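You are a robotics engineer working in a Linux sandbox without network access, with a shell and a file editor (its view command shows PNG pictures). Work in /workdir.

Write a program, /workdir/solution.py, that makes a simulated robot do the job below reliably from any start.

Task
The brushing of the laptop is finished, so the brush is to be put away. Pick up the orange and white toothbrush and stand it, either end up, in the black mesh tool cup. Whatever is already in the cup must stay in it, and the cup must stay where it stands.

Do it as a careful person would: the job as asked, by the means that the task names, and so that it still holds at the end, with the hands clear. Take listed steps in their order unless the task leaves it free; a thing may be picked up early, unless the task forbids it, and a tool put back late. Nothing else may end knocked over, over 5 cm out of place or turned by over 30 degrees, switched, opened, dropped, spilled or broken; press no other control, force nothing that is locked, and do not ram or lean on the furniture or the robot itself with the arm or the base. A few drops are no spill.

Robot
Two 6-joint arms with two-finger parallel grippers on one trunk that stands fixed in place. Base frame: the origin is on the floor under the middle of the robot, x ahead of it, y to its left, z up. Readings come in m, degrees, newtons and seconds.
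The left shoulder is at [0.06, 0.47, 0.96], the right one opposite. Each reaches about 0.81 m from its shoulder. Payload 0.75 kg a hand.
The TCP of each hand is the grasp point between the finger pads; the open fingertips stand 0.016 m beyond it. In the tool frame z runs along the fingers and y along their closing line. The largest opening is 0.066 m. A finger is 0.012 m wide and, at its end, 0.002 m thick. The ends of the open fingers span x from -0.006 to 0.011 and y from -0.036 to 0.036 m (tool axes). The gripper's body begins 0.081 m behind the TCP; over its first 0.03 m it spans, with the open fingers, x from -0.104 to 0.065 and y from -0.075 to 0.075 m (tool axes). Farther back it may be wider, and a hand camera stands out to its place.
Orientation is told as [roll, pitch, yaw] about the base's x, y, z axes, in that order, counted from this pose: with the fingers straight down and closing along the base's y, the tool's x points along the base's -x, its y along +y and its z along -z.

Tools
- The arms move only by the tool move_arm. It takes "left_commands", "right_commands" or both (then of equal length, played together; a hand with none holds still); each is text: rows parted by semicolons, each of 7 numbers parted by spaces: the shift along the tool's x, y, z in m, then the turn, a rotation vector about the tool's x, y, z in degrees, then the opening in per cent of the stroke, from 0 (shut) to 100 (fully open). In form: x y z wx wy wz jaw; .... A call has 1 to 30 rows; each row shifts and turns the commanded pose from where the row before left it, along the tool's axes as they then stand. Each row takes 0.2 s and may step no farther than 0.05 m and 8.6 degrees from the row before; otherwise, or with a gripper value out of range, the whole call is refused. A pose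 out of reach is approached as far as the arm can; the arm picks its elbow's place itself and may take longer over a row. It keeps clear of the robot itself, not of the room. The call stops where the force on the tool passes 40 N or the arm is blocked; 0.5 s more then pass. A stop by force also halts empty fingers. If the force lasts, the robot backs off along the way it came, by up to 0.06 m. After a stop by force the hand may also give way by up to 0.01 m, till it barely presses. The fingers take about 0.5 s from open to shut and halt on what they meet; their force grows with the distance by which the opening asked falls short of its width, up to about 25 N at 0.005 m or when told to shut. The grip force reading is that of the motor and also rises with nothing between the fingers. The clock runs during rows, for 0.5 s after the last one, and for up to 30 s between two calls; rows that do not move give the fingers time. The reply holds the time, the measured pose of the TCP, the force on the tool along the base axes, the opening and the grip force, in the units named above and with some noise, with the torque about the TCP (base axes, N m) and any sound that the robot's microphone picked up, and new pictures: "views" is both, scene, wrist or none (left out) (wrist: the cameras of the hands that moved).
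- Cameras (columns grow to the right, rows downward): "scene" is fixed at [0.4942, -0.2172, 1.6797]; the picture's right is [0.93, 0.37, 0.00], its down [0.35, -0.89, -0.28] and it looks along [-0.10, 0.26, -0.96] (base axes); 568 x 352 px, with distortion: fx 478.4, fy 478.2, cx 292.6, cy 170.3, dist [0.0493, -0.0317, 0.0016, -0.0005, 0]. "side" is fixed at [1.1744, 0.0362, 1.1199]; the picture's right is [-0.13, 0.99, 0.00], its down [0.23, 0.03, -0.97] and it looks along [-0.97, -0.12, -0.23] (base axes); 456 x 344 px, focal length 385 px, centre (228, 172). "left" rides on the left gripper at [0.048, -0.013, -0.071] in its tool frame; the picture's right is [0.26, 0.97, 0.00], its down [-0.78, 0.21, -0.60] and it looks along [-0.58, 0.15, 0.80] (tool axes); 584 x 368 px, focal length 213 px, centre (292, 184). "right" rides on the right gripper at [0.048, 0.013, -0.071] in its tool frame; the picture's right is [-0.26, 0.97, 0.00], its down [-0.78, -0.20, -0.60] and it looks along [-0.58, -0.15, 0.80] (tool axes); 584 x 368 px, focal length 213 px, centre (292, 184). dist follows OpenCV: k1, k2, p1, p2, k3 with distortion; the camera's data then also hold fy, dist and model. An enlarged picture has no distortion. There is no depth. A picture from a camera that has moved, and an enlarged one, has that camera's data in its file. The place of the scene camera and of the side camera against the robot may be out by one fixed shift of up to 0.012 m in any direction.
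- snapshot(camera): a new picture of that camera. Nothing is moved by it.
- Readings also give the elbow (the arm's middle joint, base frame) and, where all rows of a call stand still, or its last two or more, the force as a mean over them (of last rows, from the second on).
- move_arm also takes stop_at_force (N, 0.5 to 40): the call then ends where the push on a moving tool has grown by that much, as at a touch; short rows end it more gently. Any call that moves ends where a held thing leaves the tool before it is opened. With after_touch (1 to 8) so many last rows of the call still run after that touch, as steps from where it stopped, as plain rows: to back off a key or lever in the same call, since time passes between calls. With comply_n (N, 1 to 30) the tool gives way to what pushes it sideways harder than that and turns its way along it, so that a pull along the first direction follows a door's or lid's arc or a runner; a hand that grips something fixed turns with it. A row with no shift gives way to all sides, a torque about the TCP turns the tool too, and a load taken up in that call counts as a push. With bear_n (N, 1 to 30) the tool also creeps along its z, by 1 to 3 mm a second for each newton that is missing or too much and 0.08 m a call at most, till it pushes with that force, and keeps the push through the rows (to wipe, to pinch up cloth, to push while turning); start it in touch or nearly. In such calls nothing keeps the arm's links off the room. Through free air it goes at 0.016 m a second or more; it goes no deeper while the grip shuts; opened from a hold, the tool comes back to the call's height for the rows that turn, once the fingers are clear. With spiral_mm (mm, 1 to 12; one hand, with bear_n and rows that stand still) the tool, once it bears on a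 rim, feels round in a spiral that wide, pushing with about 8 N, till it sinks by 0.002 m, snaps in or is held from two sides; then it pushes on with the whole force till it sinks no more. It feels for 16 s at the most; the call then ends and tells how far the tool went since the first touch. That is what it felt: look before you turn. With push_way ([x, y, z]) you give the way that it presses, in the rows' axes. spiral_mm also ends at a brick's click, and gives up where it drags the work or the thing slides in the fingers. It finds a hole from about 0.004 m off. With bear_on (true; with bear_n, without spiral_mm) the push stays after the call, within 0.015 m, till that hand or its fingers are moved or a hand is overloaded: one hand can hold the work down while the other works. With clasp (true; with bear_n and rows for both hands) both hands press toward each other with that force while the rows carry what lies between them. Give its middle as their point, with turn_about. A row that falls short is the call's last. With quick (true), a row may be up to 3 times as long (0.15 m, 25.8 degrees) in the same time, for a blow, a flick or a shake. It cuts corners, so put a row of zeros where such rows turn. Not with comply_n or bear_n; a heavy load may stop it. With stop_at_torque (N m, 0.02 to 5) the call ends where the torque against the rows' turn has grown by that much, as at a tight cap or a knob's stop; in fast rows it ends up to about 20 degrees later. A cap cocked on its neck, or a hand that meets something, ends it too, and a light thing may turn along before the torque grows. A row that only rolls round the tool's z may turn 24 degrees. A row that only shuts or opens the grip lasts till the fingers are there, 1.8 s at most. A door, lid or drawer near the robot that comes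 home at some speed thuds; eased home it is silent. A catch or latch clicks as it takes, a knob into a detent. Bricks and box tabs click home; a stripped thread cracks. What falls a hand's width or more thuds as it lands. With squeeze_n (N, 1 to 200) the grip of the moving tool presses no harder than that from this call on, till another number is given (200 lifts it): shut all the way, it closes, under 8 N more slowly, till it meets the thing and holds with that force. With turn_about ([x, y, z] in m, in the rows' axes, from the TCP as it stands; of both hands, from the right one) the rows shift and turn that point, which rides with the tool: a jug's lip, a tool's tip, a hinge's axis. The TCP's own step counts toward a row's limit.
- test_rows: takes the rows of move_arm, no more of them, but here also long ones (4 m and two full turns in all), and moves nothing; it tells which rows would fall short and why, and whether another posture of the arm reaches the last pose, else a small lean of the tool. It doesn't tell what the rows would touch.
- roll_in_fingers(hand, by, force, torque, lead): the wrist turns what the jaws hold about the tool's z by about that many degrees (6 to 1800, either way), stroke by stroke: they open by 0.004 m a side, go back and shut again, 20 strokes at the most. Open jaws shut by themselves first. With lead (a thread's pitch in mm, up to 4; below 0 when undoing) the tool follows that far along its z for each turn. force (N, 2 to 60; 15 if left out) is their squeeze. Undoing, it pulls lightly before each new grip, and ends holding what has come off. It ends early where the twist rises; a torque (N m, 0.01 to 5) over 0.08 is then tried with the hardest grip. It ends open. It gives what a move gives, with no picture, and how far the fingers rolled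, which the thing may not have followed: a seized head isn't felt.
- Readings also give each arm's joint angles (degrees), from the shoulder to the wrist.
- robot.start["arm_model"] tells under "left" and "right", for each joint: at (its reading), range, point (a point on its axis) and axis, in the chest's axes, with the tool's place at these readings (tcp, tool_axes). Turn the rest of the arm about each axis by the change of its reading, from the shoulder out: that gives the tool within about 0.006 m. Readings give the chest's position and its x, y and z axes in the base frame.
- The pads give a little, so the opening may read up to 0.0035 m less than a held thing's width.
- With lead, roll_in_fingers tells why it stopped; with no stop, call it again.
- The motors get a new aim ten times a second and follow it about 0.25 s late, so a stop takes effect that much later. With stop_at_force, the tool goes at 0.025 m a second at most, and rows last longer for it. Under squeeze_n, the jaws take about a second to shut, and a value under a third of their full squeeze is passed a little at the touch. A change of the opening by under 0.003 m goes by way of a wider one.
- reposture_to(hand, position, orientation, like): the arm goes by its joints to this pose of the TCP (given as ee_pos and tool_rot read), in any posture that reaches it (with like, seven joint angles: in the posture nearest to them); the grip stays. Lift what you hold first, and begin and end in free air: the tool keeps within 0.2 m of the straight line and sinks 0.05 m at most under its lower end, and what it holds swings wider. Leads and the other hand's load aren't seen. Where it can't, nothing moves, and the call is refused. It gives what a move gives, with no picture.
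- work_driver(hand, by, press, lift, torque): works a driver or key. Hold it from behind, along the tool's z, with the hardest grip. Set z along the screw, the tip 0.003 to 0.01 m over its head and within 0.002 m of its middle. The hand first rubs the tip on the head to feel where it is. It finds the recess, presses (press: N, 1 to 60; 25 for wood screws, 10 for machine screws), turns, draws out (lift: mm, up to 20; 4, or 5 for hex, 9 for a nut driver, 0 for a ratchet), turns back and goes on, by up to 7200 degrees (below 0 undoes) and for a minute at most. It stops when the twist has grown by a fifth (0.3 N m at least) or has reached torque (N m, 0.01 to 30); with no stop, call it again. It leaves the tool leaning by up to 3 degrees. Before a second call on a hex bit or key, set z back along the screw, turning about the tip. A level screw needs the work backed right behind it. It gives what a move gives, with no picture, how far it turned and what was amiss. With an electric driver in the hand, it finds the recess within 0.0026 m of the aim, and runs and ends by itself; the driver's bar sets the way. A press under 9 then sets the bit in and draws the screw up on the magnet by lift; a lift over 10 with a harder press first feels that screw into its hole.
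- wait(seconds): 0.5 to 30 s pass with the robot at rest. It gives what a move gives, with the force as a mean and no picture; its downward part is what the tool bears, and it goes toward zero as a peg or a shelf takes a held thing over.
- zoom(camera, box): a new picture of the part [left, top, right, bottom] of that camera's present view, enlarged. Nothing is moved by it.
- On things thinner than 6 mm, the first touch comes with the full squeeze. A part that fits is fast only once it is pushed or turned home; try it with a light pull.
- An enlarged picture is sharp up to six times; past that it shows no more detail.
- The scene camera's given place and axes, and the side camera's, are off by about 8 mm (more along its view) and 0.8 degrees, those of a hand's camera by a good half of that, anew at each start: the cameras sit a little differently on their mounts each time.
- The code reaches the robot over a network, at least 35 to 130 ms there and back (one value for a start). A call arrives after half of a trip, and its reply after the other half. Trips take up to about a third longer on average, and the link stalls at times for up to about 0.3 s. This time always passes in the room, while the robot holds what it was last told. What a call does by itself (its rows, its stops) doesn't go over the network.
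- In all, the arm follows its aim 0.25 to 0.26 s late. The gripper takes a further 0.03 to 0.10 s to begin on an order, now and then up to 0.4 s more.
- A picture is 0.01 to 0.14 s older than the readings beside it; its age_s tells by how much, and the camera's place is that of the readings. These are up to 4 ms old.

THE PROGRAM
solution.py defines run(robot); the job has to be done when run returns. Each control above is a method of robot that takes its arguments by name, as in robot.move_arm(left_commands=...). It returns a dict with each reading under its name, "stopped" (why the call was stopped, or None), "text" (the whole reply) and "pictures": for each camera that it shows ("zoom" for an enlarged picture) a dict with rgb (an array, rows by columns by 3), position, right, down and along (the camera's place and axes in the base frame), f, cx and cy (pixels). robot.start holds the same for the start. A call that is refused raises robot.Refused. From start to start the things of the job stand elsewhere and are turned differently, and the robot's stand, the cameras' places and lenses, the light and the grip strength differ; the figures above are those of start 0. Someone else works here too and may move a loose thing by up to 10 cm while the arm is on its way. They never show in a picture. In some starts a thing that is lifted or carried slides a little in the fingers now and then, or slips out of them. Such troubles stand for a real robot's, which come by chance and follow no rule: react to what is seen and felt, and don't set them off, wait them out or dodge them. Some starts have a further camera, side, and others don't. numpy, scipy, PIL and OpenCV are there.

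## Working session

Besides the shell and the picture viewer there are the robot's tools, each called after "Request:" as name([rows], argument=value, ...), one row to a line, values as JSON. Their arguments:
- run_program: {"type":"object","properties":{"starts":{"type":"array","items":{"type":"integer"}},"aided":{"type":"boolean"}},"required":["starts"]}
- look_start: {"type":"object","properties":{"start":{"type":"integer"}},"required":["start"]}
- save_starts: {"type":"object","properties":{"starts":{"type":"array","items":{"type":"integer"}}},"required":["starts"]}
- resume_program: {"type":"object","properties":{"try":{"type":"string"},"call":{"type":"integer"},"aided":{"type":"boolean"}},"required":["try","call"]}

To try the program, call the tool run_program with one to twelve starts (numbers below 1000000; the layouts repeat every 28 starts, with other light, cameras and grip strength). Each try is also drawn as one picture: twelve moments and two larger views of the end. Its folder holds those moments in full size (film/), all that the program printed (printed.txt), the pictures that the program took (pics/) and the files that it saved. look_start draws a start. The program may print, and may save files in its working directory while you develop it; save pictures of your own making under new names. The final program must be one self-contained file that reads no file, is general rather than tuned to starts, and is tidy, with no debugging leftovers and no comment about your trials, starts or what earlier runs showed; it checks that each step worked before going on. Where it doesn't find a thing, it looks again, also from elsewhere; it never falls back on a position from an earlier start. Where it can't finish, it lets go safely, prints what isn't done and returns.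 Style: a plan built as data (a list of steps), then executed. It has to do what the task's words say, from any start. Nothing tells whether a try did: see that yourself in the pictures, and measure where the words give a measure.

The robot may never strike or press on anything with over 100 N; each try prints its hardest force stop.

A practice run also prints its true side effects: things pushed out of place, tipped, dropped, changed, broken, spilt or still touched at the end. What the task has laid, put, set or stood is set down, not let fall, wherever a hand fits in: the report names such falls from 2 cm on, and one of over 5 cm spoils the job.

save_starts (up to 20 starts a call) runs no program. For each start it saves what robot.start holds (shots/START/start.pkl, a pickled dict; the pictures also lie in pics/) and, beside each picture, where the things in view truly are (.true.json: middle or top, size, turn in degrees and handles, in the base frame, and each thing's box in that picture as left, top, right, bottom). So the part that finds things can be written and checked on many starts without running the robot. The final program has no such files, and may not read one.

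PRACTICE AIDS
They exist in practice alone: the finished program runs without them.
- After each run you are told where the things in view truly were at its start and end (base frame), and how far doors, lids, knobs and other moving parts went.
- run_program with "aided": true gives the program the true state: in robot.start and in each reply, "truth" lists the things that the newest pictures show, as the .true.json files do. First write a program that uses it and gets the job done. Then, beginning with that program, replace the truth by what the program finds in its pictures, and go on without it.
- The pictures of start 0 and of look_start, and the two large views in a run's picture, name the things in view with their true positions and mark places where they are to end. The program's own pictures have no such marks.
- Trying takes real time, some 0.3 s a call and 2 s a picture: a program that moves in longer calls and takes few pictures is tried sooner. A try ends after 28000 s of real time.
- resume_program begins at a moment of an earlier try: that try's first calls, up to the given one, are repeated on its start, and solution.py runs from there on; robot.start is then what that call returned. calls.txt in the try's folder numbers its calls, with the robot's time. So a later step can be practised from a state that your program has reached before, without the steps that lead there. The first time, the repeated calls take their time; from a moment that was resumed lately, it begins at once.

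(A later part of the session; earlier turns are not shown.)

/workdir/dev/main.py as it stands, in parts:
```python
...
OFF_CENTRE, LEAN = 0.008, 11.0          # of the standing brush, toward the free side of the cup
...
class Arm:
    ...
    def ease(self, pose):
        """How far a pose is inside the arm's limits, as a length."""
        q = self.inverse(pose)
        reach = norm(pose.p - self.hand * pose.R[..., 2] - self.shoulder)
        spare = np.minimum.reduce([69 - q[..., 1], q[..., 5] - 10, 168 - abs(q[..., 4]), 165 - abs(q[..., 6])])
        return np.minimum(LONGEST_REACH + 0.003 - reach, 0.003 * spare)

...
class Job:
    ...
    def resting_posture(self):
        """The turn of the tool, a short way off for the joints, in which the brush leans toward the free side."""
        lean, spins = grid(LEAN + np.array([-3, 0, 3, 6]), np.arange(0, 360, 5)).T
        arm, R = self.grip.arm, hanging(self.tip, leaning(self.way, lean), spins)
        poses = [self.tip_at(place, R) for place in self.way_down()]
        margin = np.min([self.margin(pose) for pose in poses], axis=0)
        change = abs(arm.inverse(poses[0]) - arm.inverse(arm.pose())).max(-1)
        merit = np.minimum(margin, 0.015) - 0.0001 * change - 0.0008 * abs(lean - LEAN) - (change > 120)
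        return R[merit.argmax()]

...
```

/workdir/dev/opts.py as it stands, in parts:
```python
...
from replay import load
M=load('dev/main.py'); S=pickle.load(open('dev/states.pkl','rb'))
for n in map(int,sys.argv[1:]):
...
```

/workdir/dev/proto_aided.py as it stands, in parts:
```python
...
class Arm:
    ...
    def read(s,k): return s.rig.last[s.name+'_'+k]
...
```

```bash
cd /workdir; python - <<'EOF'
s=open('dev/main.py').read()
a="        merit = np.minimum(margin, 0.015) - 0.0001 * change - 0.0008 * abs(lean - LEAN) - (change > 120)\n"
assert a in s
s=s.replace(a,"""        merit = (np.minimum(margin, 0.015) + 0.15 * np.minimum(arm.ease(poses[0]), 0.035)
                 - 0.0001 * change - 0.0008 * abs(lean - LEAN) - (change > 120))
""")
open('dev/main.py','w').write(s)
EOF
python dev/plansim.py dev/main.py 3; echo; python dev/plansim.py dev/main.py | head -26 | awk '{print}' | sed -E 's/e0.*r2/r2/; s/pitch.*sight2/sight2/; s/aside.*l2/l2/; s/ t +[0-9]+$//' | paste - -
```

```text
e0 [11 18 34 57 66]; gap [ 9 15 21 44 59]; r1 [405 429 520 578 587]; r2 [454 482 536 582 586]; q6 [ 87  95 116 146 160]; jump [11 14 23 36 56]; pitch [14 16 34 62 78]; m1 [13 20 41 43 43]; m2 [12 13 17 18 18]; sight [16 17 21 24 28]; sight2 [-14  -5   5  16  23]; aside [0 0 0 0 0]; l1 [ 6 11 17 25 29]; l2 [11 11 11 11 14]; t [40 42 45 48 50]; 
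 2 r H45 sl45 r +5 r2 505 q6 126 jump  25 sight2  -3 l2  11	 3 r N55 sl45 r +0 r2 497 q6 117 jump  25 sight2   7 l2  11
 4 l N65 sl30 r+15 r2 568 q6 134 jump  32 sight2  12 l2  11	 5 r N55 sl45 r -5 r2 507 q6 114 jump  15 sight2  18 l2  11
 6 r H40 sl45 r-20 r2 562 q6 106 jump  27 sight2   0 l2  11	 7 l H45 sl35 r +0 r2 577 q6 142 jump  29 sight2   7 l2  11
 8 l H45 sl40 r +0 r2 586 q6 142 jump  40 sight2  -2 l2  11	 9 r H45 sl45 r -5 r2 485 q6 122 jump  19 sight2  16 l2  11
10 l N55 sl30 r+15 r2 566 q6 134 jump  33 sight2  15 l2  11	11 l H45 sl40 r +0 r2 577 q6 144 jump  25 sight2  19 l2  14
12 r N55 sl50 r -5 r2 512 q6 122 jump  14 sight2   3 l2  11	13 r H45 sl45 r +0 r2 486 q6 114 jump  19 sight2  13 l2  11
14 r H45 sl45 r -5 r2 482 q6 116 jump  26 sight2   2 l2  11	15 l H45 sl35 r-20 r2 582 q6 141 jump  24 sight2  13 l2  11
16 r N55 sl45 r -5 r2 504 q6  95 jump  14 sight2  12 l2  11	17 r H45 sl50 r-15 r2 489 q6 126 jump  18 sight2  16 l2  11
18 r N55 sl45 r +0 r2 491 q6 108 jump  17 sight2  21 l2  11	19 r H45 sl45 r +0 r2 555 q6 104 jump  23 sight2  -1 l2  11
20 l N55 sl35 r +0 r2 583 q6 146 jump  28 sight2  10 l2  11	21 r H45 sl45 r +0 r2 564 q6  91 jump  14 sight2  -2 l2  11
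22 r N50 sl45 r+10 r2 519 q6 121 jump  36 sight2  -9 l2  11	23 r H45 sl45 r +0 r2 555 q6 104 jump  23 sight2  -2 l2  11
24 l N55 sl30 r-10 r2 567 q6 133 jump  46 sight2 -10 l2  11	25 r H40 sl50 r-10 r2 486 q6 129 jump  28 sight2  -5 l2  11
26 r H45 sl50 r-10 r2 518 q6 109 jump  21 sight2  -0 l2  11	27 r N55 sl40 r+30 r2 544 q6 101 jump  17 sight2  -2 l2  11
```

```bash
cd /workdir; python - <<'EOF'
import ast,re,collections
s=open('dev/main.py').read(); t=ast.parse(s)
defs=[n.name for n in ast.walk(t) if isinstance(n,(ast.FunctionDef,ast.ClassDef))]+[x.id for n in t.body if isinstance(n,ast.Assign) for x in ast.walk(n.targets[0]) if isinstance(x,ast.Name)]
print('unused:',[d for d in defs if len(re.findall(r'\b'+d+r'\b',s))<2])
print('long:',[i for i,l in enumerate(s.split('\n'),1) if len(l)>120]); print('suspects:',re.findall(r'.*(?:truth|open\(|pickle|debug|trial|TODO).*',s))
EOF
cp dev/main.py solution.py; cp dev/main.py dev/main_v7.py; sed -n '/def upright_ease/,/def sight_tip/p' solution.py; python -c "print([(n,n%28) for n in [10000+28*37*i+i-10000%28 for i in range(28)]])"
```

```text
unused: ['run']
long: []
suspects: []
    def upright_ease(self, arm, tips):
        """For each place of the tip in the tool: how far inside its limits the arm can stand the brush in the cup."""
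        R = hanging(tips, leaning(self.way, LEAN), np.arange(0, 360, 10)[:, None])
        hang = (R @ tips[..., None])[..., 0]
        return np.min([arm.ease(Pose(place - hang, R)) for place in self.way_down()], axis=0).max(0)

    def choose_grip(self):
        slant, roll = grid(np.arange(30, 56, 5), span(40, 5)).T
        self.way, options = self.room.free_way(), []
        for arm in self.arms:
            for head_down, places in ((True, HANDLE_GRIPS), (False, NECK_GRIPS)):
                for rank, from_end in enumerate(places):
                    at = from_end if head_down else BRUSH_LENGTH - from_end
                    station = int(np.abs(STATIONS - at).argmin())
                    tips = PINCH + turn(np.array([0, 1, 0]), slant) @ [from_end - BRUSH_LENGTH, 0, 0]
                    later = np.minimum(self.upright_ease(arm, tips), 0.02)
                    for jaw in (55, 40):
                        poses = self.grip_poses(station, head_down, slant, roll, jaw)
                        stages = [stand_off(poses, back) for back in (0, 0.02) + LOOKS_AT_BRUSH]
                        points = [placed(stage, hand_points(jaw, arm.side)) for stage in stages]
                        margin = np.min([arm.ease(stage) for stage in stages]
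                                        + [self.room.gap(part).min(-1) for part in points]
                                        + [points[0][:, 16:, 2].min(-1) - TABLE], axis=0)
                        merit = (1.5 * np.minimum(margin, 0.015) + 0.1 * np.minimum(margin, 0.03) + 0.5 * later
                                 + 0.0003 * jaw - 0.000016 * roll ** 2 - 0.0001 * abs(slant - 45) - 0.0015 * rank)
                        best = np.argmax(merit - (margin < 0))
                        options.append((margin[best] > -0.002, merit[best],
                                        Grip(arm, station, head_down, slant[best], roll[best], jaw)))
        possible, _, self.grip = max(options, key=lambda option: option[:2])
        if not possible:
            raise Setback('no hand can get at the brush')

    def over_foot(self, height):
        """A point over the place where the brush's tip is to stand."""
        return self.room.in_cup(OFF_CENTRE * self.way, height)

    def way_down(self):
        return self.over_foot(OVER_RIM), self.over_foot(UNDER_RIM), self.over_foot(0.01)

    def tip_place(self):
        return placed(self.grip.arm.pose(), self.tip[None])[0]

    def tip_miss(self):
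        return level(self.over_foot(0) - self.tip_place())

    def tip_at(self, place, R):
        return Pose(place - R @ self.tip, R)

    def margin(self, pose):
        """The least of the room that the hand, the hanging brush and the joints have at a pose."""
        arm = self.grip.arm
        shaft = placed(pose, np.linspace(self.tip, PINCH, 15))
        return np.minimum.reduce([arm.ease(pose), self.room.gap(placed(pose, hand_points(15, arm.side))).min(-1),
                                  self.room.gap_to_wall(shaft).min(-1), self.room.gap_to_contents(shaft).min(-1)])

    def sight(self, pose):
        """How clear of the hand and arm the scene camera's view of the brush's lower half is."""
        arm, eye = self.grip.arm, self.scene.eye - self.room.shift
        hand, links = placed(pose, hand_points(15, arm.side)), arm.links(pose)
        gaps = []
        for part in (self.tip, 0.7 * self.tip + 0.3 * PINCH):
            spot = placed(pose, part[None])
            gaps += [segment_distance(hand, spot, eye).min(-1) - 0.014,
                     segment_distance(links, spot, eye).min(-1) - 0.05]
        return np.min(gaps, axis=0)

    def choose_posture(self):
        """Choose the tool's turn for entering the cup; return a place from which the tip can be seen."""
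        self.way = self.room.free_way()
        final = leaning(self.way, LEAN)
        x, y, spins = grid(span(0.36, 0.12), span(0.36, 0.12), np.arange(0, 360, 10)).T
        axes = unit(final + np.c_[x, y, 0 * x])
        R = hanging(self.tip, axes, spins)
        entry = [self.tip_at(self.over_foot(h), R) for h in (HOVER, OVER_RIM, UNDER_RIM)]
        margin = np.min([self.margin(pose) for pose in entry], axis=0)
        merit = np.minimum(margin, 0.012) * 3 + 0.1 * margin - 0.04 * norm(axes - final) - (margin < 0.002)
        near = np.argsort(-merit)[:200]
        R, merit, options = R[near], merit[near], []
        for aside in grid(span(0.12, 0.06), span(0.12, 0.06), [0]):
            place = self.over_foot(HOVER) + aside
            pose = self.tip_at(place, R)
            total = (merit + np.minimum(self.sight(pose), 0.021) - 0.015 * aside.any() - 0.03 * norm(aside)
                     - (self.margin(pose) < 0.002))
            options.append((total.max(), R[total.argmax()], place))
        total, self.posture, place = max(options, key=lambda option: option[0])
        if total < -0.5:
            raise Setback('the brush cannot be turned upright in this grip')
        return place

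    def resting_posture(self):
        """The turn of the tool, a short way off for the joints, in which the brush leans toward the free side."""
        lean, spins = grid(LEAN + np.array([-3, 0, 3, 6]), np.arange(0, 360, 5)).T
        arm, R = self.grip.arm, hanging(self.tip, leaning(self.way, lean), spins)
        poses = [self.tip_at(place, R) for place in self.way_down()]
        margin = np.min([self.margin(pose) for pose in poses], axis=0)
        change = abs(arm.inverse(poses[0]) - arm.inverse(arm.pose())).max(-1)
        merit = (np.minimum(margin, 0.015) + 0.15 * np.minimum(arm.ease(poses[0]), 0.035)
                 - 0.0001 * change - 0.0008 * abs(lean - LEAN) - (change > 120))
        return R[merit.argmax()]

    def sight_tip(self):
[(9996, 0), (11033, 1), (12070, 2), (13107, 3), (14144, 4), (15181, 5), (16218, 6), (17255, 7), (18292, 8), (19329, 9), (20366, 10), (21403, 11), (22440, 12), (23477, 13), (24514, 14), (25551, 15), (26588, 16), (27625, 17), (28662, 18), (29699, 19), (30736, 20), (31773, 21), (32810, 22), (33847, 23), (34884, 24), (35921, 25), (36958, 26), (37995, 27)]
```

Request:
run_program(starts=[9996,11033,14144,15181,18292,31773,32810,37995])

```text
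start 9996: the program ran to its end; ended at 78 s after 63 calls; force stops 0; side effects: none; picture: runs/022_start9996/film.png
truly, at the start (base frame, m): orange toothbrush middle [0.583, -0.02, 0.777], turned -177.0 degrees; mesh tool cup middle [0.53, -0.13, 0.82], turned -90.0 degrees; teal precision screwdriver middle [0.524, -0.146, 0.84], turned -98.0 degrees; grey precision screwdriver middle [0.54, -0.123, 0.83], turned -143.0 degrees; wad of old tape middle [0.519, -0.211, 0.775]; right click key middle [0.491, 0.227, 0.787], slid to -0.0 (shut 0.0, open 0.001); right arrow key middle [0.547, 0.105, 0.787], slid to -0.0 (shut 0.0, open 0.001); down arrow key middle [0.548, 0.126, 0.787], slid to -0.0 (shut 0.0, open 0.001); left arrow key middle [0.548, 0.146, 0.787], slid to -0.0 (shut 0.0, open 0.001); page down key middle [0.559, 0.105, 0.787], slid to -0.0 (shut 0.0, open 0.001); up arrow key middle [0.56, 0.125, 0.787], slid to -0.0 (shut 0.0, open 0.001); touchpad middle [0.518, 0.246, 0.787], slid to -0.0 (shut 0.0, open 0.001); page up key middle [0.56, 0.146, 0.787], slid to -0.0 (shut 0.0, open 0.001); right ctrl key middle [0.558, 0.165, 0.787], slid to -0.0 (shut 0.0, open 0.001); menu key middle [0.559, 0.183, 0.787], slid to -0.0 (shut 0.0, open 0.001); right shift key middle [0.575, 0.119, 0.787], slid to -0.0 (shut 0.0, open 0.001)
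truly, at the end (base frame, m): orange toothbrush middle [0.498, -0.123, 0.864], turned 167.0 degrees; mesh tool cup middle [0.53, -0.13, 0.82], turned -90.0 degrees; row of bristles middle [0.473, -0.115, 0.951], turned to 0.0 degrees (shut -55.0, open 55.0); row of bristles middle [0.474, -0.116, 0.948], turned to 0.0 degrees (shut -55.0, open 55.0); row of bristles middle [0.474, -0.116, 0.946], turned to 0.0 degrees (shut -55.0, open 55.0); row of bristles middle [0.475, -0.116, 0.943], turned to 0.0 degrees (shut -55.0, open 55.0); teal precision screwdriver middle [0.524, -0.146, 0.84], turned -98.0 degrees; right click key middle [0.491, 0.227, 0.787], slid to -0.0 (shut 0.0, open 0.001); touchpad middle [0.518, 0.246, 0.787], slid to -0.0 (shut 0.0, open 0.001); wad of old tape middle [0.5, -0.48, 0.775]; fn key middle [0.562, 0.329, 0.787], slid to -0.0 (shut 0.0, open 0.001); home key middle [0.562, 0.314, 0.787], slid to -0.0 (shut 0.0, open 0.001); left ctrl key middle [0.562, 0.348, 0.787], slid to -0.0 (shut 0.0, open 0.001); left alt key middle [0.561, 0.297, 0.787], slid to -0.0 (shut 0.0, open 0.001); wad of old tape middle [0.519, -0.211, 0.775]; grey precision screwdriver middle [0.54, -0.123, 0.83], turned -142.0 degrees
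truly, parts that move: right click key slides from 0 (shut) to 1 (open) mm: -0 at the start, -0 to -0 on the way, -0 at the end; right arrow key slides from 0 (shut) to 1 (open) mm: -0 at the start, -0 to -0 on the way, -0 at the end; down arrow key slides from 0 (shut) to 1 (open) mm: -0 at the start, -0 to -0 on the way, -0 at the end; left arrow key slides from 0 (shut) to 1 (open) mm: -0 at the start, -0 to -0 on the way, -0 at the end; page down key slides from 0 (shut) to 1 (open) mm: -0 at the start, -0 to -0 on the way, -0 at the end; up arrow key slides from 0 (shut) to 1 (open) mm: -0 at the start, -0 to -0 on the way, -0 at the end; touchpad slides from 0 (shut) to 1 (open) mm: -0 at the start, -0 to -0 on the way, -0 at the end; page up key slides from 0 (shut) to 1 (open) mm: -0 at the start, -0 to -0 on the way, -0 at the end
The toothbrush stands in the cup.

start 11033: the program ran to its end; ended at 76 s after 54 calls; force stops 0; side effects: none; picture: runs/022_start11033/film.png
truly, at the start (base frame, m): orange toothbrush middle [0.532, -0.018, 0.777], turned -15.0 degrees; mesh tool cup middle [0.53, -0.13, 0.82], turned -90.0 degrees; teal precision screwdriver middle [0.524, -0.146, 0.84], turned -98.0 degrees; grey precision screwdriver middle [0.54, -0.123, 0.83], turned -143.0 degrees; wad of old tape middle [0.519, -0.211, 0.775]; wad of old tape middle [0.5, -0.48, 0.775]; right click key middle [0.49, 0.227, 0.787], slid to -0.0 (shut 0.0, open 0.001); right arrow key middle [0.547, 0.106, 0.787], slid to -0.0 (shut 0.0, open 0.001); down arrow key middle [0.548, 0.126, 0.787], slid to -0.0 (shut 0.0, open 0.001); left arrow key middle [0.548, 0.146, 0.787], slid to -0.0 (shut 0.0, open 0.001); page down key middle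 [0.559, 0.105, 0.787], slid to -0.0 (shut 0.0, open 0.001); up arrow key middle [0.56, 0.125, 0.787], slid to -0.0 (shut 0.0, open 0.001); page up key middle [0.56, 0.146, 0.787], slid to -0.0 (shut 0.0, open 0.001); touchpad middle [0.518, 0.246, 0.787], slid to -0.0 (shut 0.0, open 0.001); right ctrl key middle [0.558, 0.165, 0.787], slid to -0.0 (shut 0.0, open 0.001); blue microfibre cloth middle [0.62, -0.437, 0.773], its own corners [[0.54, -0.368, 0.773], [0.55, -0.517, 0.773], [0.699, -0.507, 0.773], [0.69, -0.357, 0.773]], 100% lying open
truly, at the end (base frame, m): orange toothbrush middle [0.505, -0.123, 0.856], turned -17.0 degrees; mesh tool cup middle [0.53, -0.13, 0.82], turned -90.0 degrees; teal precision screwdriver middle [0.526, -0.144, 0.838], turned -88.0 degrees; right click key middle [0.49, 0.227, 0.787], slid to -0.0 (shut 0.0, open 0.001); touchpad middle [0.518, 0.246, 0.787], slid to -0.0 (shut 0.0, open 0.001); fn key middle [0.562, 0.329, 0.787], slid to -0.0 (shut 0.0, open 0.001); home key middle [0.562, 0.314, 0.787], slid to -0.0 (shut 0.0, open 0.001); left ctrl key middle [0.562, 0.348, 0.787], slid to -0.0 (shut 0.0, open 0.001); left alt key middle [0.561, 0.297, 0.787], slid to -0.0 (shut 0.0, open 0.001); wad of old tape middle [0.519, -0.211, 0.775]; wad of old tape middle [0.5, -0.48, 0.775]; grey precision screwdriver middle [0.544, -0.121, 0.831], turned -127.0 degrees; space key middle [0.56, 0.248, 0.787], slid to -0.0 (shut 0.0, open 0.001); letter z key middle [0.579, 0.319, 0.787], slid to -0.0 (shut 0.0, open 0.001); left shift key middle [0.58, 0.343, 0.787], slid to -0.0 (shut 0.0, open 0.001); letter x key middle [0.579, 0.3, 0.787], slid to -0.0 (shut 0.0, open 0.001)
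truly, parts that move: right click key slides from 0 (shut) to 1 (open) mm: -0 at the start, -0 to -0 on the way, -0 at the end; right arrow key slides from 0 (shut) to 1 (open) mm: -0 at the start, -0 to -0 on the way, -0 at the end; down arrow key slides from 0 (shut) to 1 (open) mm: -0 at the start, -0 to -0 on the way, -0 at the end; left arrow key slides from 0 (shut) to 1 (open) mm: -0 at the start, -0 to -0 on the way, -0 at the end; page down key slides from 0 (shut) to 1 (open) mm: -0 at the start, -0 to -0 on the way, -0 at the end; up arrow key slides from 0 (shut) to 1 (open) mm: -0 at the start, -0 to -0 on the way, -0 at the end; page up key slides from 0 (shut) to 1 (open) mm: -0 at the start, -0 to -0 on the way, -0 at the end; touchpad slides from 0 (shut) to 1 (open) mm: -0 at the start, -0 to -0 on the way, -0 at the end
The toothbrush stands in the cup.

start 14144: the program ran to its end; ended at 82 s after 60 calls; force stops 0; side effects: none; picture: runs/022_start14144/film.png
truly, at the start (base frame, m): orange toothbrush middle [0.57, 0.039, 0.777], turned 175.0 degrees; mesh tool cup middle [0.53, -0.13, 0.82], turned -90.0 degrees; teal precision screwdriver middle [0.524, -0.146, 0.84], turned -98.0 degrees; grey precision screwdriver middle [0.54, -0.123, 0.83], turned -143.0 degrees; wad of old tape middle [0.519, -0.211, 0.775]; right click key middle [0.49, 0.227, 0.787], slid to -0.0 (shut 0.0, open 0.001); right arrow key middle [0.547, 0.106, 0.787], slid to -0.0 (shut 0.0, open 0.001); down arrow key middle [0.548, 0.126, 0.787], slid to -0.0 (shut 0.0, open 0.001); left arrow key middle [0.548, 0.146, 0.787], slid to -0.0 (shut 0.0, open 0.001); page down key middle [0.559, 0.105, 0.787], slid to -0.0 (shut 0.0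, open 0.001); up arrow key middle [0.56, 0.125, 0.787], slid to -0.0 (shut 0.0, open 0.001); touchpad middle [0.518, 0.246, 0.787], slid to -0.0 (shut 0.0, open 0.001); page up key middle [0.56, 0.146, 0.787], slid to -0.0 (shut 0.0, open 0.001); right ctrl key middle [0.558, 0.165, 0.787], slid to -0.0 (shut 0.0, open 0.001); menu key middle [0.559, 0.183, 0.787], slid to -0.0 (shut 0.0, open 0.001); right shift key middle [0.575, 0.119, 0.787], slid to -0.0 (shut 0.0, open 0.001)
truly, at the end (base frame, m): orange toothbrush middle [0.498, -0.124, 0.866], turned 164.0 degrees; mesh tool cup middle [0.53, -0.13, 0.82], turned -90.0 degrees; row of bristles middle [0.476, -0.115, 0.955], turned to 0.0 degrees (shut -55.0, open 55.0); row of bristles middle [0.477, -0.115, 0.952], turned to 0.0 degrees (shut -55.0, open 55.0); row of bristles middle [0.478, -0.115, 0.949], turned to 0.0 degrees (shut -55.0, open 55.0); row of bristles middle [0.479, -0.116, 0.946], turned to 0.0 degrees (shut -55.0, open 55.0); row of bristles middle [0.48, -0.116, 0.94], turned to 0.0 degrees (shut -55.0, open 55.0); row of bristles middle [0.481, -0.116, 0.937], turned to 0.0 degrees (shut -55.0, open 55.0); teal precision screwdriver middle [0.524, -0.146, 0.84], turned -98.0 degrees; right click key middle [0.49, 0.227, 0.787], slid to -0.0 (shut 0.0, open 0.001); touchpad middle [0.518, 0.246, 0.787], slid to -0.0 (shut 0.0, open 0.001); fn key middle [0.562, 0.329, 0.787], slid to -0.0 (shut 0.0, open 0.001); home key middle [0.562, 0.314, 0.787], slid to -0.0 (shut 0.0, open 0.001); left ctrl key middle [0.562, 0.348, 0.787], slid to -0.0 (shut 0.0, open 0.001); left alt key middle [0.561, 0.297, 0.787], slid to -0.0 (shut 0.0, open 0.001); wad of old tape middle [0.519, -0.211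, 0.775]
truly, parts that move: right click key slides from 0 (shut) to 1 (open) mm: -0 at the start, -0 to -0 on the way, -0 at the end; right arrow key slides from 0 (shut) to 1 (open) mm: -0 at the start, -0 to -0 on the way, -0 at the end; down arrow key slides from 0 (shut) to 1 (open) mm: -0 at the start, -0 to -0 on the way, -0 at the end; left arrow key slides from 0 (shut) to 1 (open) mm: -0 at the start, -0 to -0 on the way, -0 at the end; page down key slides from 0 (shut) to 1 (open) mm: -0 at the start, -0 to -0 on the way, -0 at the end; up arrow key slides from 0 (shut) to 1 (open) mm: -0 at the start, -0 to -0 on the way, -0 at the end; touchpad slides from 0 (shut) to 1 (open) mm: -0 at the start, -0 to -0 on the way, -0 at the end; page up key slides from 0 (shut) to 1 (open) mm: -0 at the start, -0 to -0 on the way, -0 at the end
The toothbrush stands in the cup.

start 15181: the program ran to its end; ended at 75 s after 58 calls; force stops 0; side effects: none; picture: runs/022_start15181/film.png
truly, at the start (base frame, m): orange toothbrush middle [0.535, -0.027, 0.779], turned -180.0 degrees; mesh tool cup middle [0.53, -0.13, 0.82], turned -90.0 degrees; teal precision screwdriver middle [0.524, -0.146, 0.84], turned -98.0 degrees; grey precision screwdriver middle [0.54, -0.123, 0.83], turned -143.0 degrees; right click key middle [0.491, 0.227, 0.787], slid to -0.0 (shut 0.0, open 0.001); right arrow key middle [0.547, 0.105, 0.787], slid to -0.0 (shut 0.0, open 0.001); down arrow key middle [0.548, 0.126, 0.787], slid to -0.0 (shut 0.0, open 0.001); left arrow key middle [0.548, 0.146, 0.787], slid to -0.0 (shut 0.0, open 0.001); page down key middle [0.559, 0.105, 0.787], slid to -0.0 (shut 0.0, open 0.001); up arrow key middle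 [0.56, 0.125, 0.787], slid to -0.0 (shut 0.0, open 0.001); page up key middle [0.56, 0.146, 0.787], slid to -0.0 (shut 0.0, open 0.001); right ctrl key middle [0.558, 0.165, 0.787], slid to -0.0 (shut 0.0, open 0.001); touchpad middle [0.518, 0.246, 0.787], slid to -0.0 (shut 0.0, open 0.001); right shift key middle [0.575, 0.119, 0.787], slid to -0.0 (shut 0.0, open 0.001); menu key middle [0.559, 0.183, 0.787], slid to -0.0 (shut 0.0, open 0.001); slash key middle [0.576, 0.152, 0.787], slid to -0.0 (shut 0.0, open 0.001)
truly, at the end (base frame, m): orange toothbrush middle [0.507, -0.125, 0.855], turned 175.0 degrees; mesh tool cup middle [0.53, -0.13, 0.82], turned -90.0 degrees; row of bristles middle [0.463, -0.122, 0.934], turned to 0.0 degrees (shut -55.0, open 55.0); row of bristles middle [0.464, -0.122, 0.932], turned to 0.0 degrees (shut -55.0, open 55.0); row of bristles middle [0.466, -0.122, 0.929], turned to 0.0 degrees (shut -55.0, open 55.0); row of bristles middle [0.467, -0.122, 0.926], turned to 0.0 degrees (shut -55.0, open 55.0); row of bristles middle [0.469, -0.122, 0.924], turned to 0.0 degrees (shut -55.0, open 55.0); row of bristles middle [0.47, -0.122, 0.921], turned to 0.0 degrees (shut -55.0, open 55.0); row of bristles middle [0.472, -0.123, 0.919], turned to 0.0 degrees (shut -55.0, open 55.0); row of bristles middle [0.473, -0.123, 0.916], turned to 0.0 degrees (shut -55.0, open 55.0); row of bristles middle [0.475, -0.123, 0.914], turned to 0.0 degrees (shut -55.0, open 55.0); teal precision screwdriver middle [0.525, -0.145, 0.839], turned -96.0 degrees; right click key middle [0.491, 0.227, 0.787], slid to -0.0 (shut 0.0, open 0.001); touchpad middle [0.518, 0.246, 0.787], slid to -0.0 (shut 0.0, open 0.001); wad of old tape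 middle [0.519, -0.211, 0.775]; fn key middle [0.562, 0.329, 0.787], slid to -0.0 (shut 0.0, open 0.001)
truly, parts that move: right click key slides from 0 (shut) to 1 (open) mm: -0 at the start, -0 to -0 on the way, -0 at the end; right arrow key slides from 0 (shut) to 1 (open) mm: -0 at the start, -0 to -0 on the way, -0 at the end; down arrow key slides from 0 (shut) to 1 (open) mm: -0 at the start, -0 to -0 on the way, -0 at the end; left arrow key slides from 0 (shut) to 1 (open) mm: -0 at the start, -0 to -0 on the way, -0 at the end; page down key slides from 0 (shut) to 1 (open) mm: -0 at the start, -0 to -0 on the way, -0 at the end; up arrow key slides from 0 (shut) to 1 (open) mm: -0 at the start, -0 to -0 on the way, -0 at the end; page up key slides from 0 (shut) to 1 (open) mm: -0 at the start, -0 to -0 on the way, -0 at the end; right ctrl key slides from 0 (shut) to 1 (open) mm: -0 at the start, -0 to -0 on the way, -0 at the end
The toothbrush stands in the cup.

start 18292: the program ran to its end; ended at 75 s after 58 calls; force stops 0; side effects: none; picture: runs/022_start18292/film.png
truly, at the start (base frame, m): orange toothbrush middle [0.582, 0.047, 0.777], turned 8.0 degrees; mesh tool cup middle [0.58, -0.08, 0.82], turned -90.0 degrees; teal precision screwdriver middle [0.574, -0.096, 0.84], turned -98.0 degrees; grey precision screwdriver middle [0.59, -0.073, 0.83], turned -143.0 degrees; wad of old tape middle [0.569, -0.161, 0.775]; right click key middle [0.54, 0.277, 0.787], slid to -0.0 (shut 0.0, open 0.001); right arrow key middle [0.597, 0.156, 0.787], slid to -0.0 (shut 0.0, open 0.001); down arrow key middle [0.598, 0.176, 0.787], slid to -0.0 (shut 0.0, open 0.001); page down key middle [0.609, 0.155, 0.787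], slid to -0.0 (shut 0.0, open 0.001); left arrow key middle [0.598, 0.196, 0.787], slid to -0.0 (shut 0.0, open 0.001); up arrow key middle [0.61, 0.175, 0.787], slid to -0.0 (shut 0.0, open 0.001); page up key middle [0.61, 0.196, 0.787], slid to -0.0 (shut 0.0, open 0.001); right ctrl key middle [0.608, 0.215, 0.787], slid to -0.0 (shut 0.0, open 0.001); right shift key middle [0.625, 0.169, 0.787], slid to -0.0 (shut 0.0, open 0.001); touchpad middle [0.568, 0.296, 0.787], slid to -0.0 (shut 0.0, open 0.001); menu key middle [0.609, 0.233, 0.787], slid to -0.0 (shut 0.0, open 0.001)
truly, at the end (base frame, m): orange toothbrush middle [0.562, -0.064, 0.857], turned -36.0 degrees; mesh tool cup middle [0.58, -0.08, 0.82], turned -90.0 degrees; right click key middle [0.54, 0.277, 0.787], slid to -0.0 (shut 0.0, open 0.001); touchpad middle [0.568, 0.296, 0.787], slid to -0.0 (shut 0.0, open 0.001); wad of old tape middle [0.55, -0.43, 0.775]; teal precision screwdriver middle [0.575, -0.095, 0.839], turned -99.0 degrees; ink pad middle [0.445, -0.58, 0.76], turned -90.0 degrees; left alt key middle [0.611, 0.347, 0.787], slid to -0.0 (shut 0.0, open 0.001); space key middle [0.61, 0.298, 0.787], slid to -0.0 (shut 0.0, open 0.001); home key middle [0.612, 0.364, 0.787], slid to -0.0 (shut 0.0, open 0.001); fn key middle [0.612, 0.379, 0.787], slid to -0.0 (shut 0.0, open 0.001); left ctrl key middle [0.612, 0.398, 0.787], slid to -0.0 (shut 0.0, open 0.001); right alt key middle [0.609, 0.249, 0.787], slid to -0.0 (shut 0.0, open 0.001); menu key middle [0.609, 0.233, 0.787], slid to -0.0 (shut 0.0, open 0.001)
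truly, parts that move: right click key slides from 0 (shut) to 1 (open) mm: -0 at the start, -0 to -0 on the way, -0 at the end; right arrow key slides from 0 (shut) to 1 (open) mm: -0 at the start, -0 to -0 on the way, -0 at the end; down arrow key slides from 0 (shut) to 1 (open) mm: -0 at the start, -0 to -0 on the way, -0 at the end; page down key slides from 0 (shut) to 1 (open) mm: -0 at the start, -0 to -0 on the way, -0 at the end; left arrow key slides from 0 (shut) to 1 (open) mm: -0 at the start, -0 to -0 on the way, -0 at the end; up arrow key slides from 0 (shut) to 1 (open) mm: -0 at the start, -0 to -0 on the way, -0 at the end; page up key slides from 0 (shut) to 1 (open) mm: -0 at the start, -0 to -0 on the way, -0 at the end; right ctrl key slides from 0 (shut) to 1 (open) mm: -0 at the start, -0 to -0 on the way, -0 at the end
The toothbrush stands in the cup.

start 31773: the program ran to its end; ended at 66 s after 53 calls; force stops 0; side effects: none; picture: runs/022_start31773/film.png
truly, at the start (base frame, m): orange toothbrush middle [0.571, -0.022, 0.777], turned -2.0 degrees; mesh tool cup middle [0.53, -0.13, 0.82], turned -90.0 degrees; teal precision screwdriver middle [0.524, -0.146, 0.84], turned -98.0 degrees; grey precision screwdriver middle [0.54, -0.123, 0.83], turned -143.0 degrees; wad of old tape middle [0.519, -0.211, 0.775]; right click key middle [0.49, 0.227, 0.787], slid to -0.0 (shut 0.0, open 0.001); right arrow key middle [0.547, 0.106, 0.787], slid to -0.0 (shut 0.0, open 0.001); down arrow key middle [0.548, 0.126, 0.787], slid to -0.0 (shut 0.0, open 0.001); left arrow key middle [0.548, 0.146, 0.787], slid to -0.0 (shut 0.0, open 0.001); page down key middle [0.559, 0.105, 0.787], slid to -0.0 (shut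 0.0, open 0.001); up arrow key middle [0.56, 0.125, 0.787], slid to -0.0 (shut 0.0, open 0.001); page up key middle [0.56, 0.146, 0.787], slid to -0.0 (shut 0.0, open 0.001); touchpad middle [0.518, 0.246, 0.787], slid to -0.0 (shut 0.0, open 0.001); right ctrl key middle [0.558, 0.165, 0.787], slid to -0.0 (shut 0.0, open 0.001); menu key middle [0.559, 0.183, 0.787], slid to -0.0 (shut 0.0, open 0.001); right shift key middle [0.575, 0.119, 0.787], slid to -0.0 (shut 0.0, open 0.001)
truly, at the end (base frame, m): orange toothbrush middle [0.494, -0.124, 0.868], turned -13.0 degrees; mesh tool cup middle [0.53, -0.13, 0.82], turned -90.0 degrees; teal precision screwdriver middle [0.524, -0.146, 0.84], turned -98.0 degrees; right click key middle [0.49, 0.227, 0.787], slid to -0.0 (shut 0.0, open 0.001); touchpad middle [0.518, 0.246, 0.787], slid to -0.0 (shut 0.0, open 0.001); wad of old tape middle [0.5, -0.48, 0.775]; wad of old tape middle [0.519, -0.211, 0.775]; fn key middle [0.562, 0.329, 0.787], slid to -0.0 (shut 0.0, open 0.001); home key middle [0.562, 0.314, 0.787], slid to -0.0 (shut 0.0, open 0.001); left ctrl key middle [0.562, 0.348, 0.787], slid to -0.0 (shut 0.0, open 0.001); left alt key middle [0.561, 0.297, 0.787], slid to -0.0 (shut 0.0, open 0.001); grey precision screwdriver middle [0.541, -0.123, 0.83], turned -142.0 degrees; space key middle [0.56, 0.248, 0.787], slid to -0.0 (shut 0.0, open 0.001); row of bristles middle [0.511, -0.128, 0.803], turned to -0.0 degrees (shut -55.0, open 55.0); row of bristles middle [0.512, -0.128, 0.8], turned to -0.0 degrees (shut -55.0, open 55.0); row of bristles middle [0.512, -0.128, 0.797], turned to -0.0 degrees (shut -55.0, open 55.0)
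truly, parts that move: right click key slides from 0 (shut) to 1 (open) mm: -0 at the start, -0 to -0 on the way, -0 at the end; right arrow key slides from 0 (shut) to 1 (open) mm: -0 at the start, -0 to -0 on the way, -0 at the end; down arrow key slides from 0 (shut) to 1 (open) mm: -0 at the start, -0 to -0 on the way, -0 at the end; left arrow key slides from 0 (shut) to 1 (open) mm: -0 at the start, -0 to -0 on the way, -0 at the end; page down key slides from 0 (shut) to 1 (open) mm: -0 at the start, -0 to -0 on the way, -0 at the end; up arrow key slides from 0 (shut) to 1 (open) mm: -0 at the start, -0 to -0 on the way, -0 at the end; page up key slides from 0 (shut) to 1 (open) mm: -0 at the start, -0 to -0 on the way, -0 at the end; touchpad slides from 0 (shut) to 1 (open) mm: -0 at the start, -0 to -0 on the way, -0 at the end
The toothbrush stands in the cup.

start 32810: the program ran to its end; ended at 88 s after 65 calls; force stops 0; side effects: none; picture: runs/022_start32810/film.png
truly, at the start (base frame, m): orange toothbrush middle [0.598, -0.023, 0.777], turned 172.0 degrees; mesh tool cup middle [0.58, -0.13, 0.82], turned -90.0 degrees; teal precision screwdriver middle [0.574, -0.146, 0.84], turned -98.0 degrees; grey precision screwdriver middle [0.59, -0.123, 0.83], turned -143.0 degrees; right click key middle [0.54, 0.227, 0.787], slid to -0.0 (shut 0.0, open 0.001); wad of old tape middle [0.569, -0.211, 0.775]; right arrow key middle [0.597, 0.106, 0.787], slid to -0.0 (shut 0.0, open 0.001); down arrow key middle [0.598, 0.126, 0.787], slid to -0.0 (shut 0.0, open 0.001); left arrow key middle [0.598, 0.146, 0.787], slid to -0.0 (shut 0.0, open 0.001); touchpad middle [0.568, 0.246, 0.787], slid to -0.0 (shut 0.0,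 open 0.001); page down key middle [0.609, 0.105, 0.787], slid to -0.0 (shut 0.0, open 0.001); up arrow key middle [0.61, 0.125, 0.787], slid to -0.0 (shut 0.0, open 0.001); page up key middle [0.61, 0.146, 0.787], slid to -0.0 (shut 0.0, open 0.001); right ctrl key middle [0.608, 0.165, 0.787], slid to -0.0 (shut 0.0, open 0.001); menu key middle [0.609, 0.183, 0.787], slid to -0.0 (shut 0.0, open 0.001); right shift key middle [0.625, 0.119, 0.787], slid to -0.0 (shut 0.0, open 0.001)
truly, at the end (base frame, m): orange toothbrush middle [0.556, -0.124, 0.855], turned 167.0 degrees; mesh tool cup middle [0.58, -0.13, 0.82], turned -90.0 degrees; row of bristles middle [0.508, -0.111, 0.931], turned to 0.0 degrees (shut -55.0, open 55.0); row of bristles middle [0.51, -0.111, 0.929], turned to 0.0 degrees (shut -55.0, open 55.0); row of bristles middle [0.512, -0.112, 0.926], turned to 0.0 degrees (shut -55.0, open 55.0); row of bristles middle [0.513, -0.112, 0.924], turned to 0.0 degrees (shut -55.0, open 55.0); row of bristles middle [0.515, -0.113, 0.921], turned to 0.0 degrees (shut -55.0, open 55.0); row of bristles middle [0.516, -0.113, 0.919], turned to 0.0 degrees (shut -55.0, open 55.0); row of bristles middle [0.518, -0.113, 0.916], turned to 0.0 degrees (shut -55.0, open 55.0); row of bristles middle [0.519, -0.114, 0.914], turned to 0.0 degrees (shut -55.0, open 55.0); teal precision screwdriver middle [0.575, -0.145, 0.839], turned -97.0 degrees; right click key middle [0.54, 0.227, 0.787], slid to -0.0 (shut 0.0, open 0.001); touchpad middle [0.568, 0.246, 0.787], slid to -0.0 (shut 0.0, open 0.001); wad of old tape middle [0.55, -0.48, 0.775]; wad of old tape middle [0.569, -0.211, 0.775]; grey precision screwdriver middle [0.592, -0.122, 0.831],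 turned -142.0 degrees
truly, parts that move: right click key slides from 0 (shut) to 1 (open) mm: -0 at the start, -0 to -0 on the way, -0 at the end; right arrow key slides from 0 (shut) to 1 (open) mm: -0 at the start, -0 to -0 on the way, -0 at the end; down arrow key slides from 0 (shut) to 1 (open) mm: -0 at the start, -0 to -0 on the way, -0 at the end; left arrow key slides from 0 (shut) to 1 (open) mm: -0 at the start, -0 to -0 on the way, -0 at the end; touchpad slides from 0 (shut) to 1 (open) mm: -0 at the start, -0 to -0 on the way, -0 at the end; page down key slides from 0 (shut) to 1 (open) mm: -0 at the start, -0 to -0 on the way, -0 at the end; up arrow key slides from 0 (shut) to 1 (open) mm: -0 at the start, -0 to -0 on the way, -0 at the end; page up key slides from 0 (shut) to 1 (open) mm: -0 at the start, -0 to -0 on the way, -0 at the end
The toothbrush stands in the cup.

start 37995: the program ran to its end; ended at 79 s after 61 calls; force stops 0; side effects: none; picture: runs/022_start37995/film.png
truly, at the start (base frame, m): orange toothbrush middle [0.589, 0.04, 0.779], turned 177.0 degrees; mesh tool cup middle [0.58, -0.13, 0.82], turned -90.0 degrees; teal precision screwdriver middle [0.574, -0.146, 0.84], turned -98.0 degrees; right click key middle [0.54, 0.227, 0.787], slid to -0.0 (shut 0.0, open 0.001); grey precision screwdriver middle [0.59, -0.123, 0.83], turned -143.0 degrees; right arrow key middle [0.597, 0.106, 0.787], slid to -0.0 (shut 0.0, open 0.001); down arrow key middle [0.598, 0.126, 0.787], slid to -0.0 (shut 0.0, open 0.001); left arrow key middle [0.598, 0.146, 0.787], slid to -0.0 (shut 0.0, open 0.001); touchpad middle [0.568, 0.246, 0.787], slid to -0.0 (shut 0.0, open 0.001); page down key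 middle [0.609, 0.105, 0.787], slid to -0.0 (shut 0.0, open 0.001); up arrow key middle [0.61, 0.125, 0.787], slid to -0.0 (shut 0.0, open 0.001); page up key middle [0.61, 0.146, 0.787], slid to -0.0 (shut 0.0, open 0.001); right ctrl key middle [0.608, 0.165, 0.787], slid to -0.0 (shut 0.0, open 0.001); wad of old tape middle [0.569, -0.211, 0.775]; right shift key middle [0.625, 0.119, 0.787], slid to -0.0 (shut 0.0, open 0.001); slash key middle [0.626, 0.153, 0.787], slid to -0.0 (shut 0.0, open 0.001)
truly, at the end (base frame, m): orange toothbrush middle [0.551, -0.118, 0.866], turned 163.0 degrees; mesh tool cup middle [0.58, -0.13, 0.82], turned -90.0 degrees; row of bristles middle [0.524, -0.108, 0.952], turned to 0.0 degrees (shut -55.0, open 55.0); row of bristles middle [0.525, -0.109, 0.949], turned to 0.0 degrees (shut -55.0, open 55.0); row of bristles middle [0.526, -0.109, 0.947], turned to 0.0 degrees (shut -55.0, open 55.0); row of bristles middle [0.526, -0.109, 0.944], turned to 0.0 degrees (shut -55.0, open 55.0); row of bristles middle [0.528, -0.11, 0.938], turned to 0.0 degrees (shut -55.0, open 55.0); row of bristles middle [0.529, -0.11, 0.935], turned to 0.0 degrees (shut -55.0, open 55.0); row of bristles middle [0.53, -0.11, 0.932], turned to 0.0 degrees (shut -55.0, open 55.0); teal precision screwdriver middle [0.574, -0.146, 0.84], turned -98.0 degrees; right click key middle [0.54, 0.227, 0.787], slid to -0.0 (shut 0.0, open 0.001); touchpad middle [0.568, 0.246, 0.787], slid to -0.0 (shut 0.0, open 0.001); wad of old tape middle [0.55, -0.48, 0.775]; wad of old tape middle [0.569, -0.211, 0.775]; grey precision screwdriver middle [0.591, -0.123, 0.83], turned -142.0 degrees; space key middle [0.61, 0.248, 0.787], slid to -0.0 (shut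 0.0, open 0.001)
truly, parts that move: right click key slides from 0 (shut) to 1 (open) mm: -0 at the start, -0 to -0 on the way, -0 at the end; right arrow key slides from 0 (shut) to 1 (open) mm: -0 at the start, -0 to -0 on the way, -0 at the end; down arrow key slides from 0 (shut) to 1 (open) mm: -0 at the start, -0 to -0 on the way, -0 at the end; left arrow key slides from 0 (shut) to 1 (open) mm: -0 at the start, -0 to -0 on the way, -0 at the end; touchpad slides from 0 (shut) to 1 (open) mm: -0 at the start, -0 to -0 on the way, -0 at the end; page down key slides from 0 (shut) to 1 (open) mm: -0 at the start, -0 to -0 on the way, -0 at the end; up arrow key slides from 0 (shut) to 1 (open) mm: -0 at the start, -0 to -0 on the way, -0 at the end; page up key slides from 0 (shut) to 1 (open) mm: -0 at the start, -0 to -0 on the way, -0 at the end
The toothbrush stands in the cup.
```

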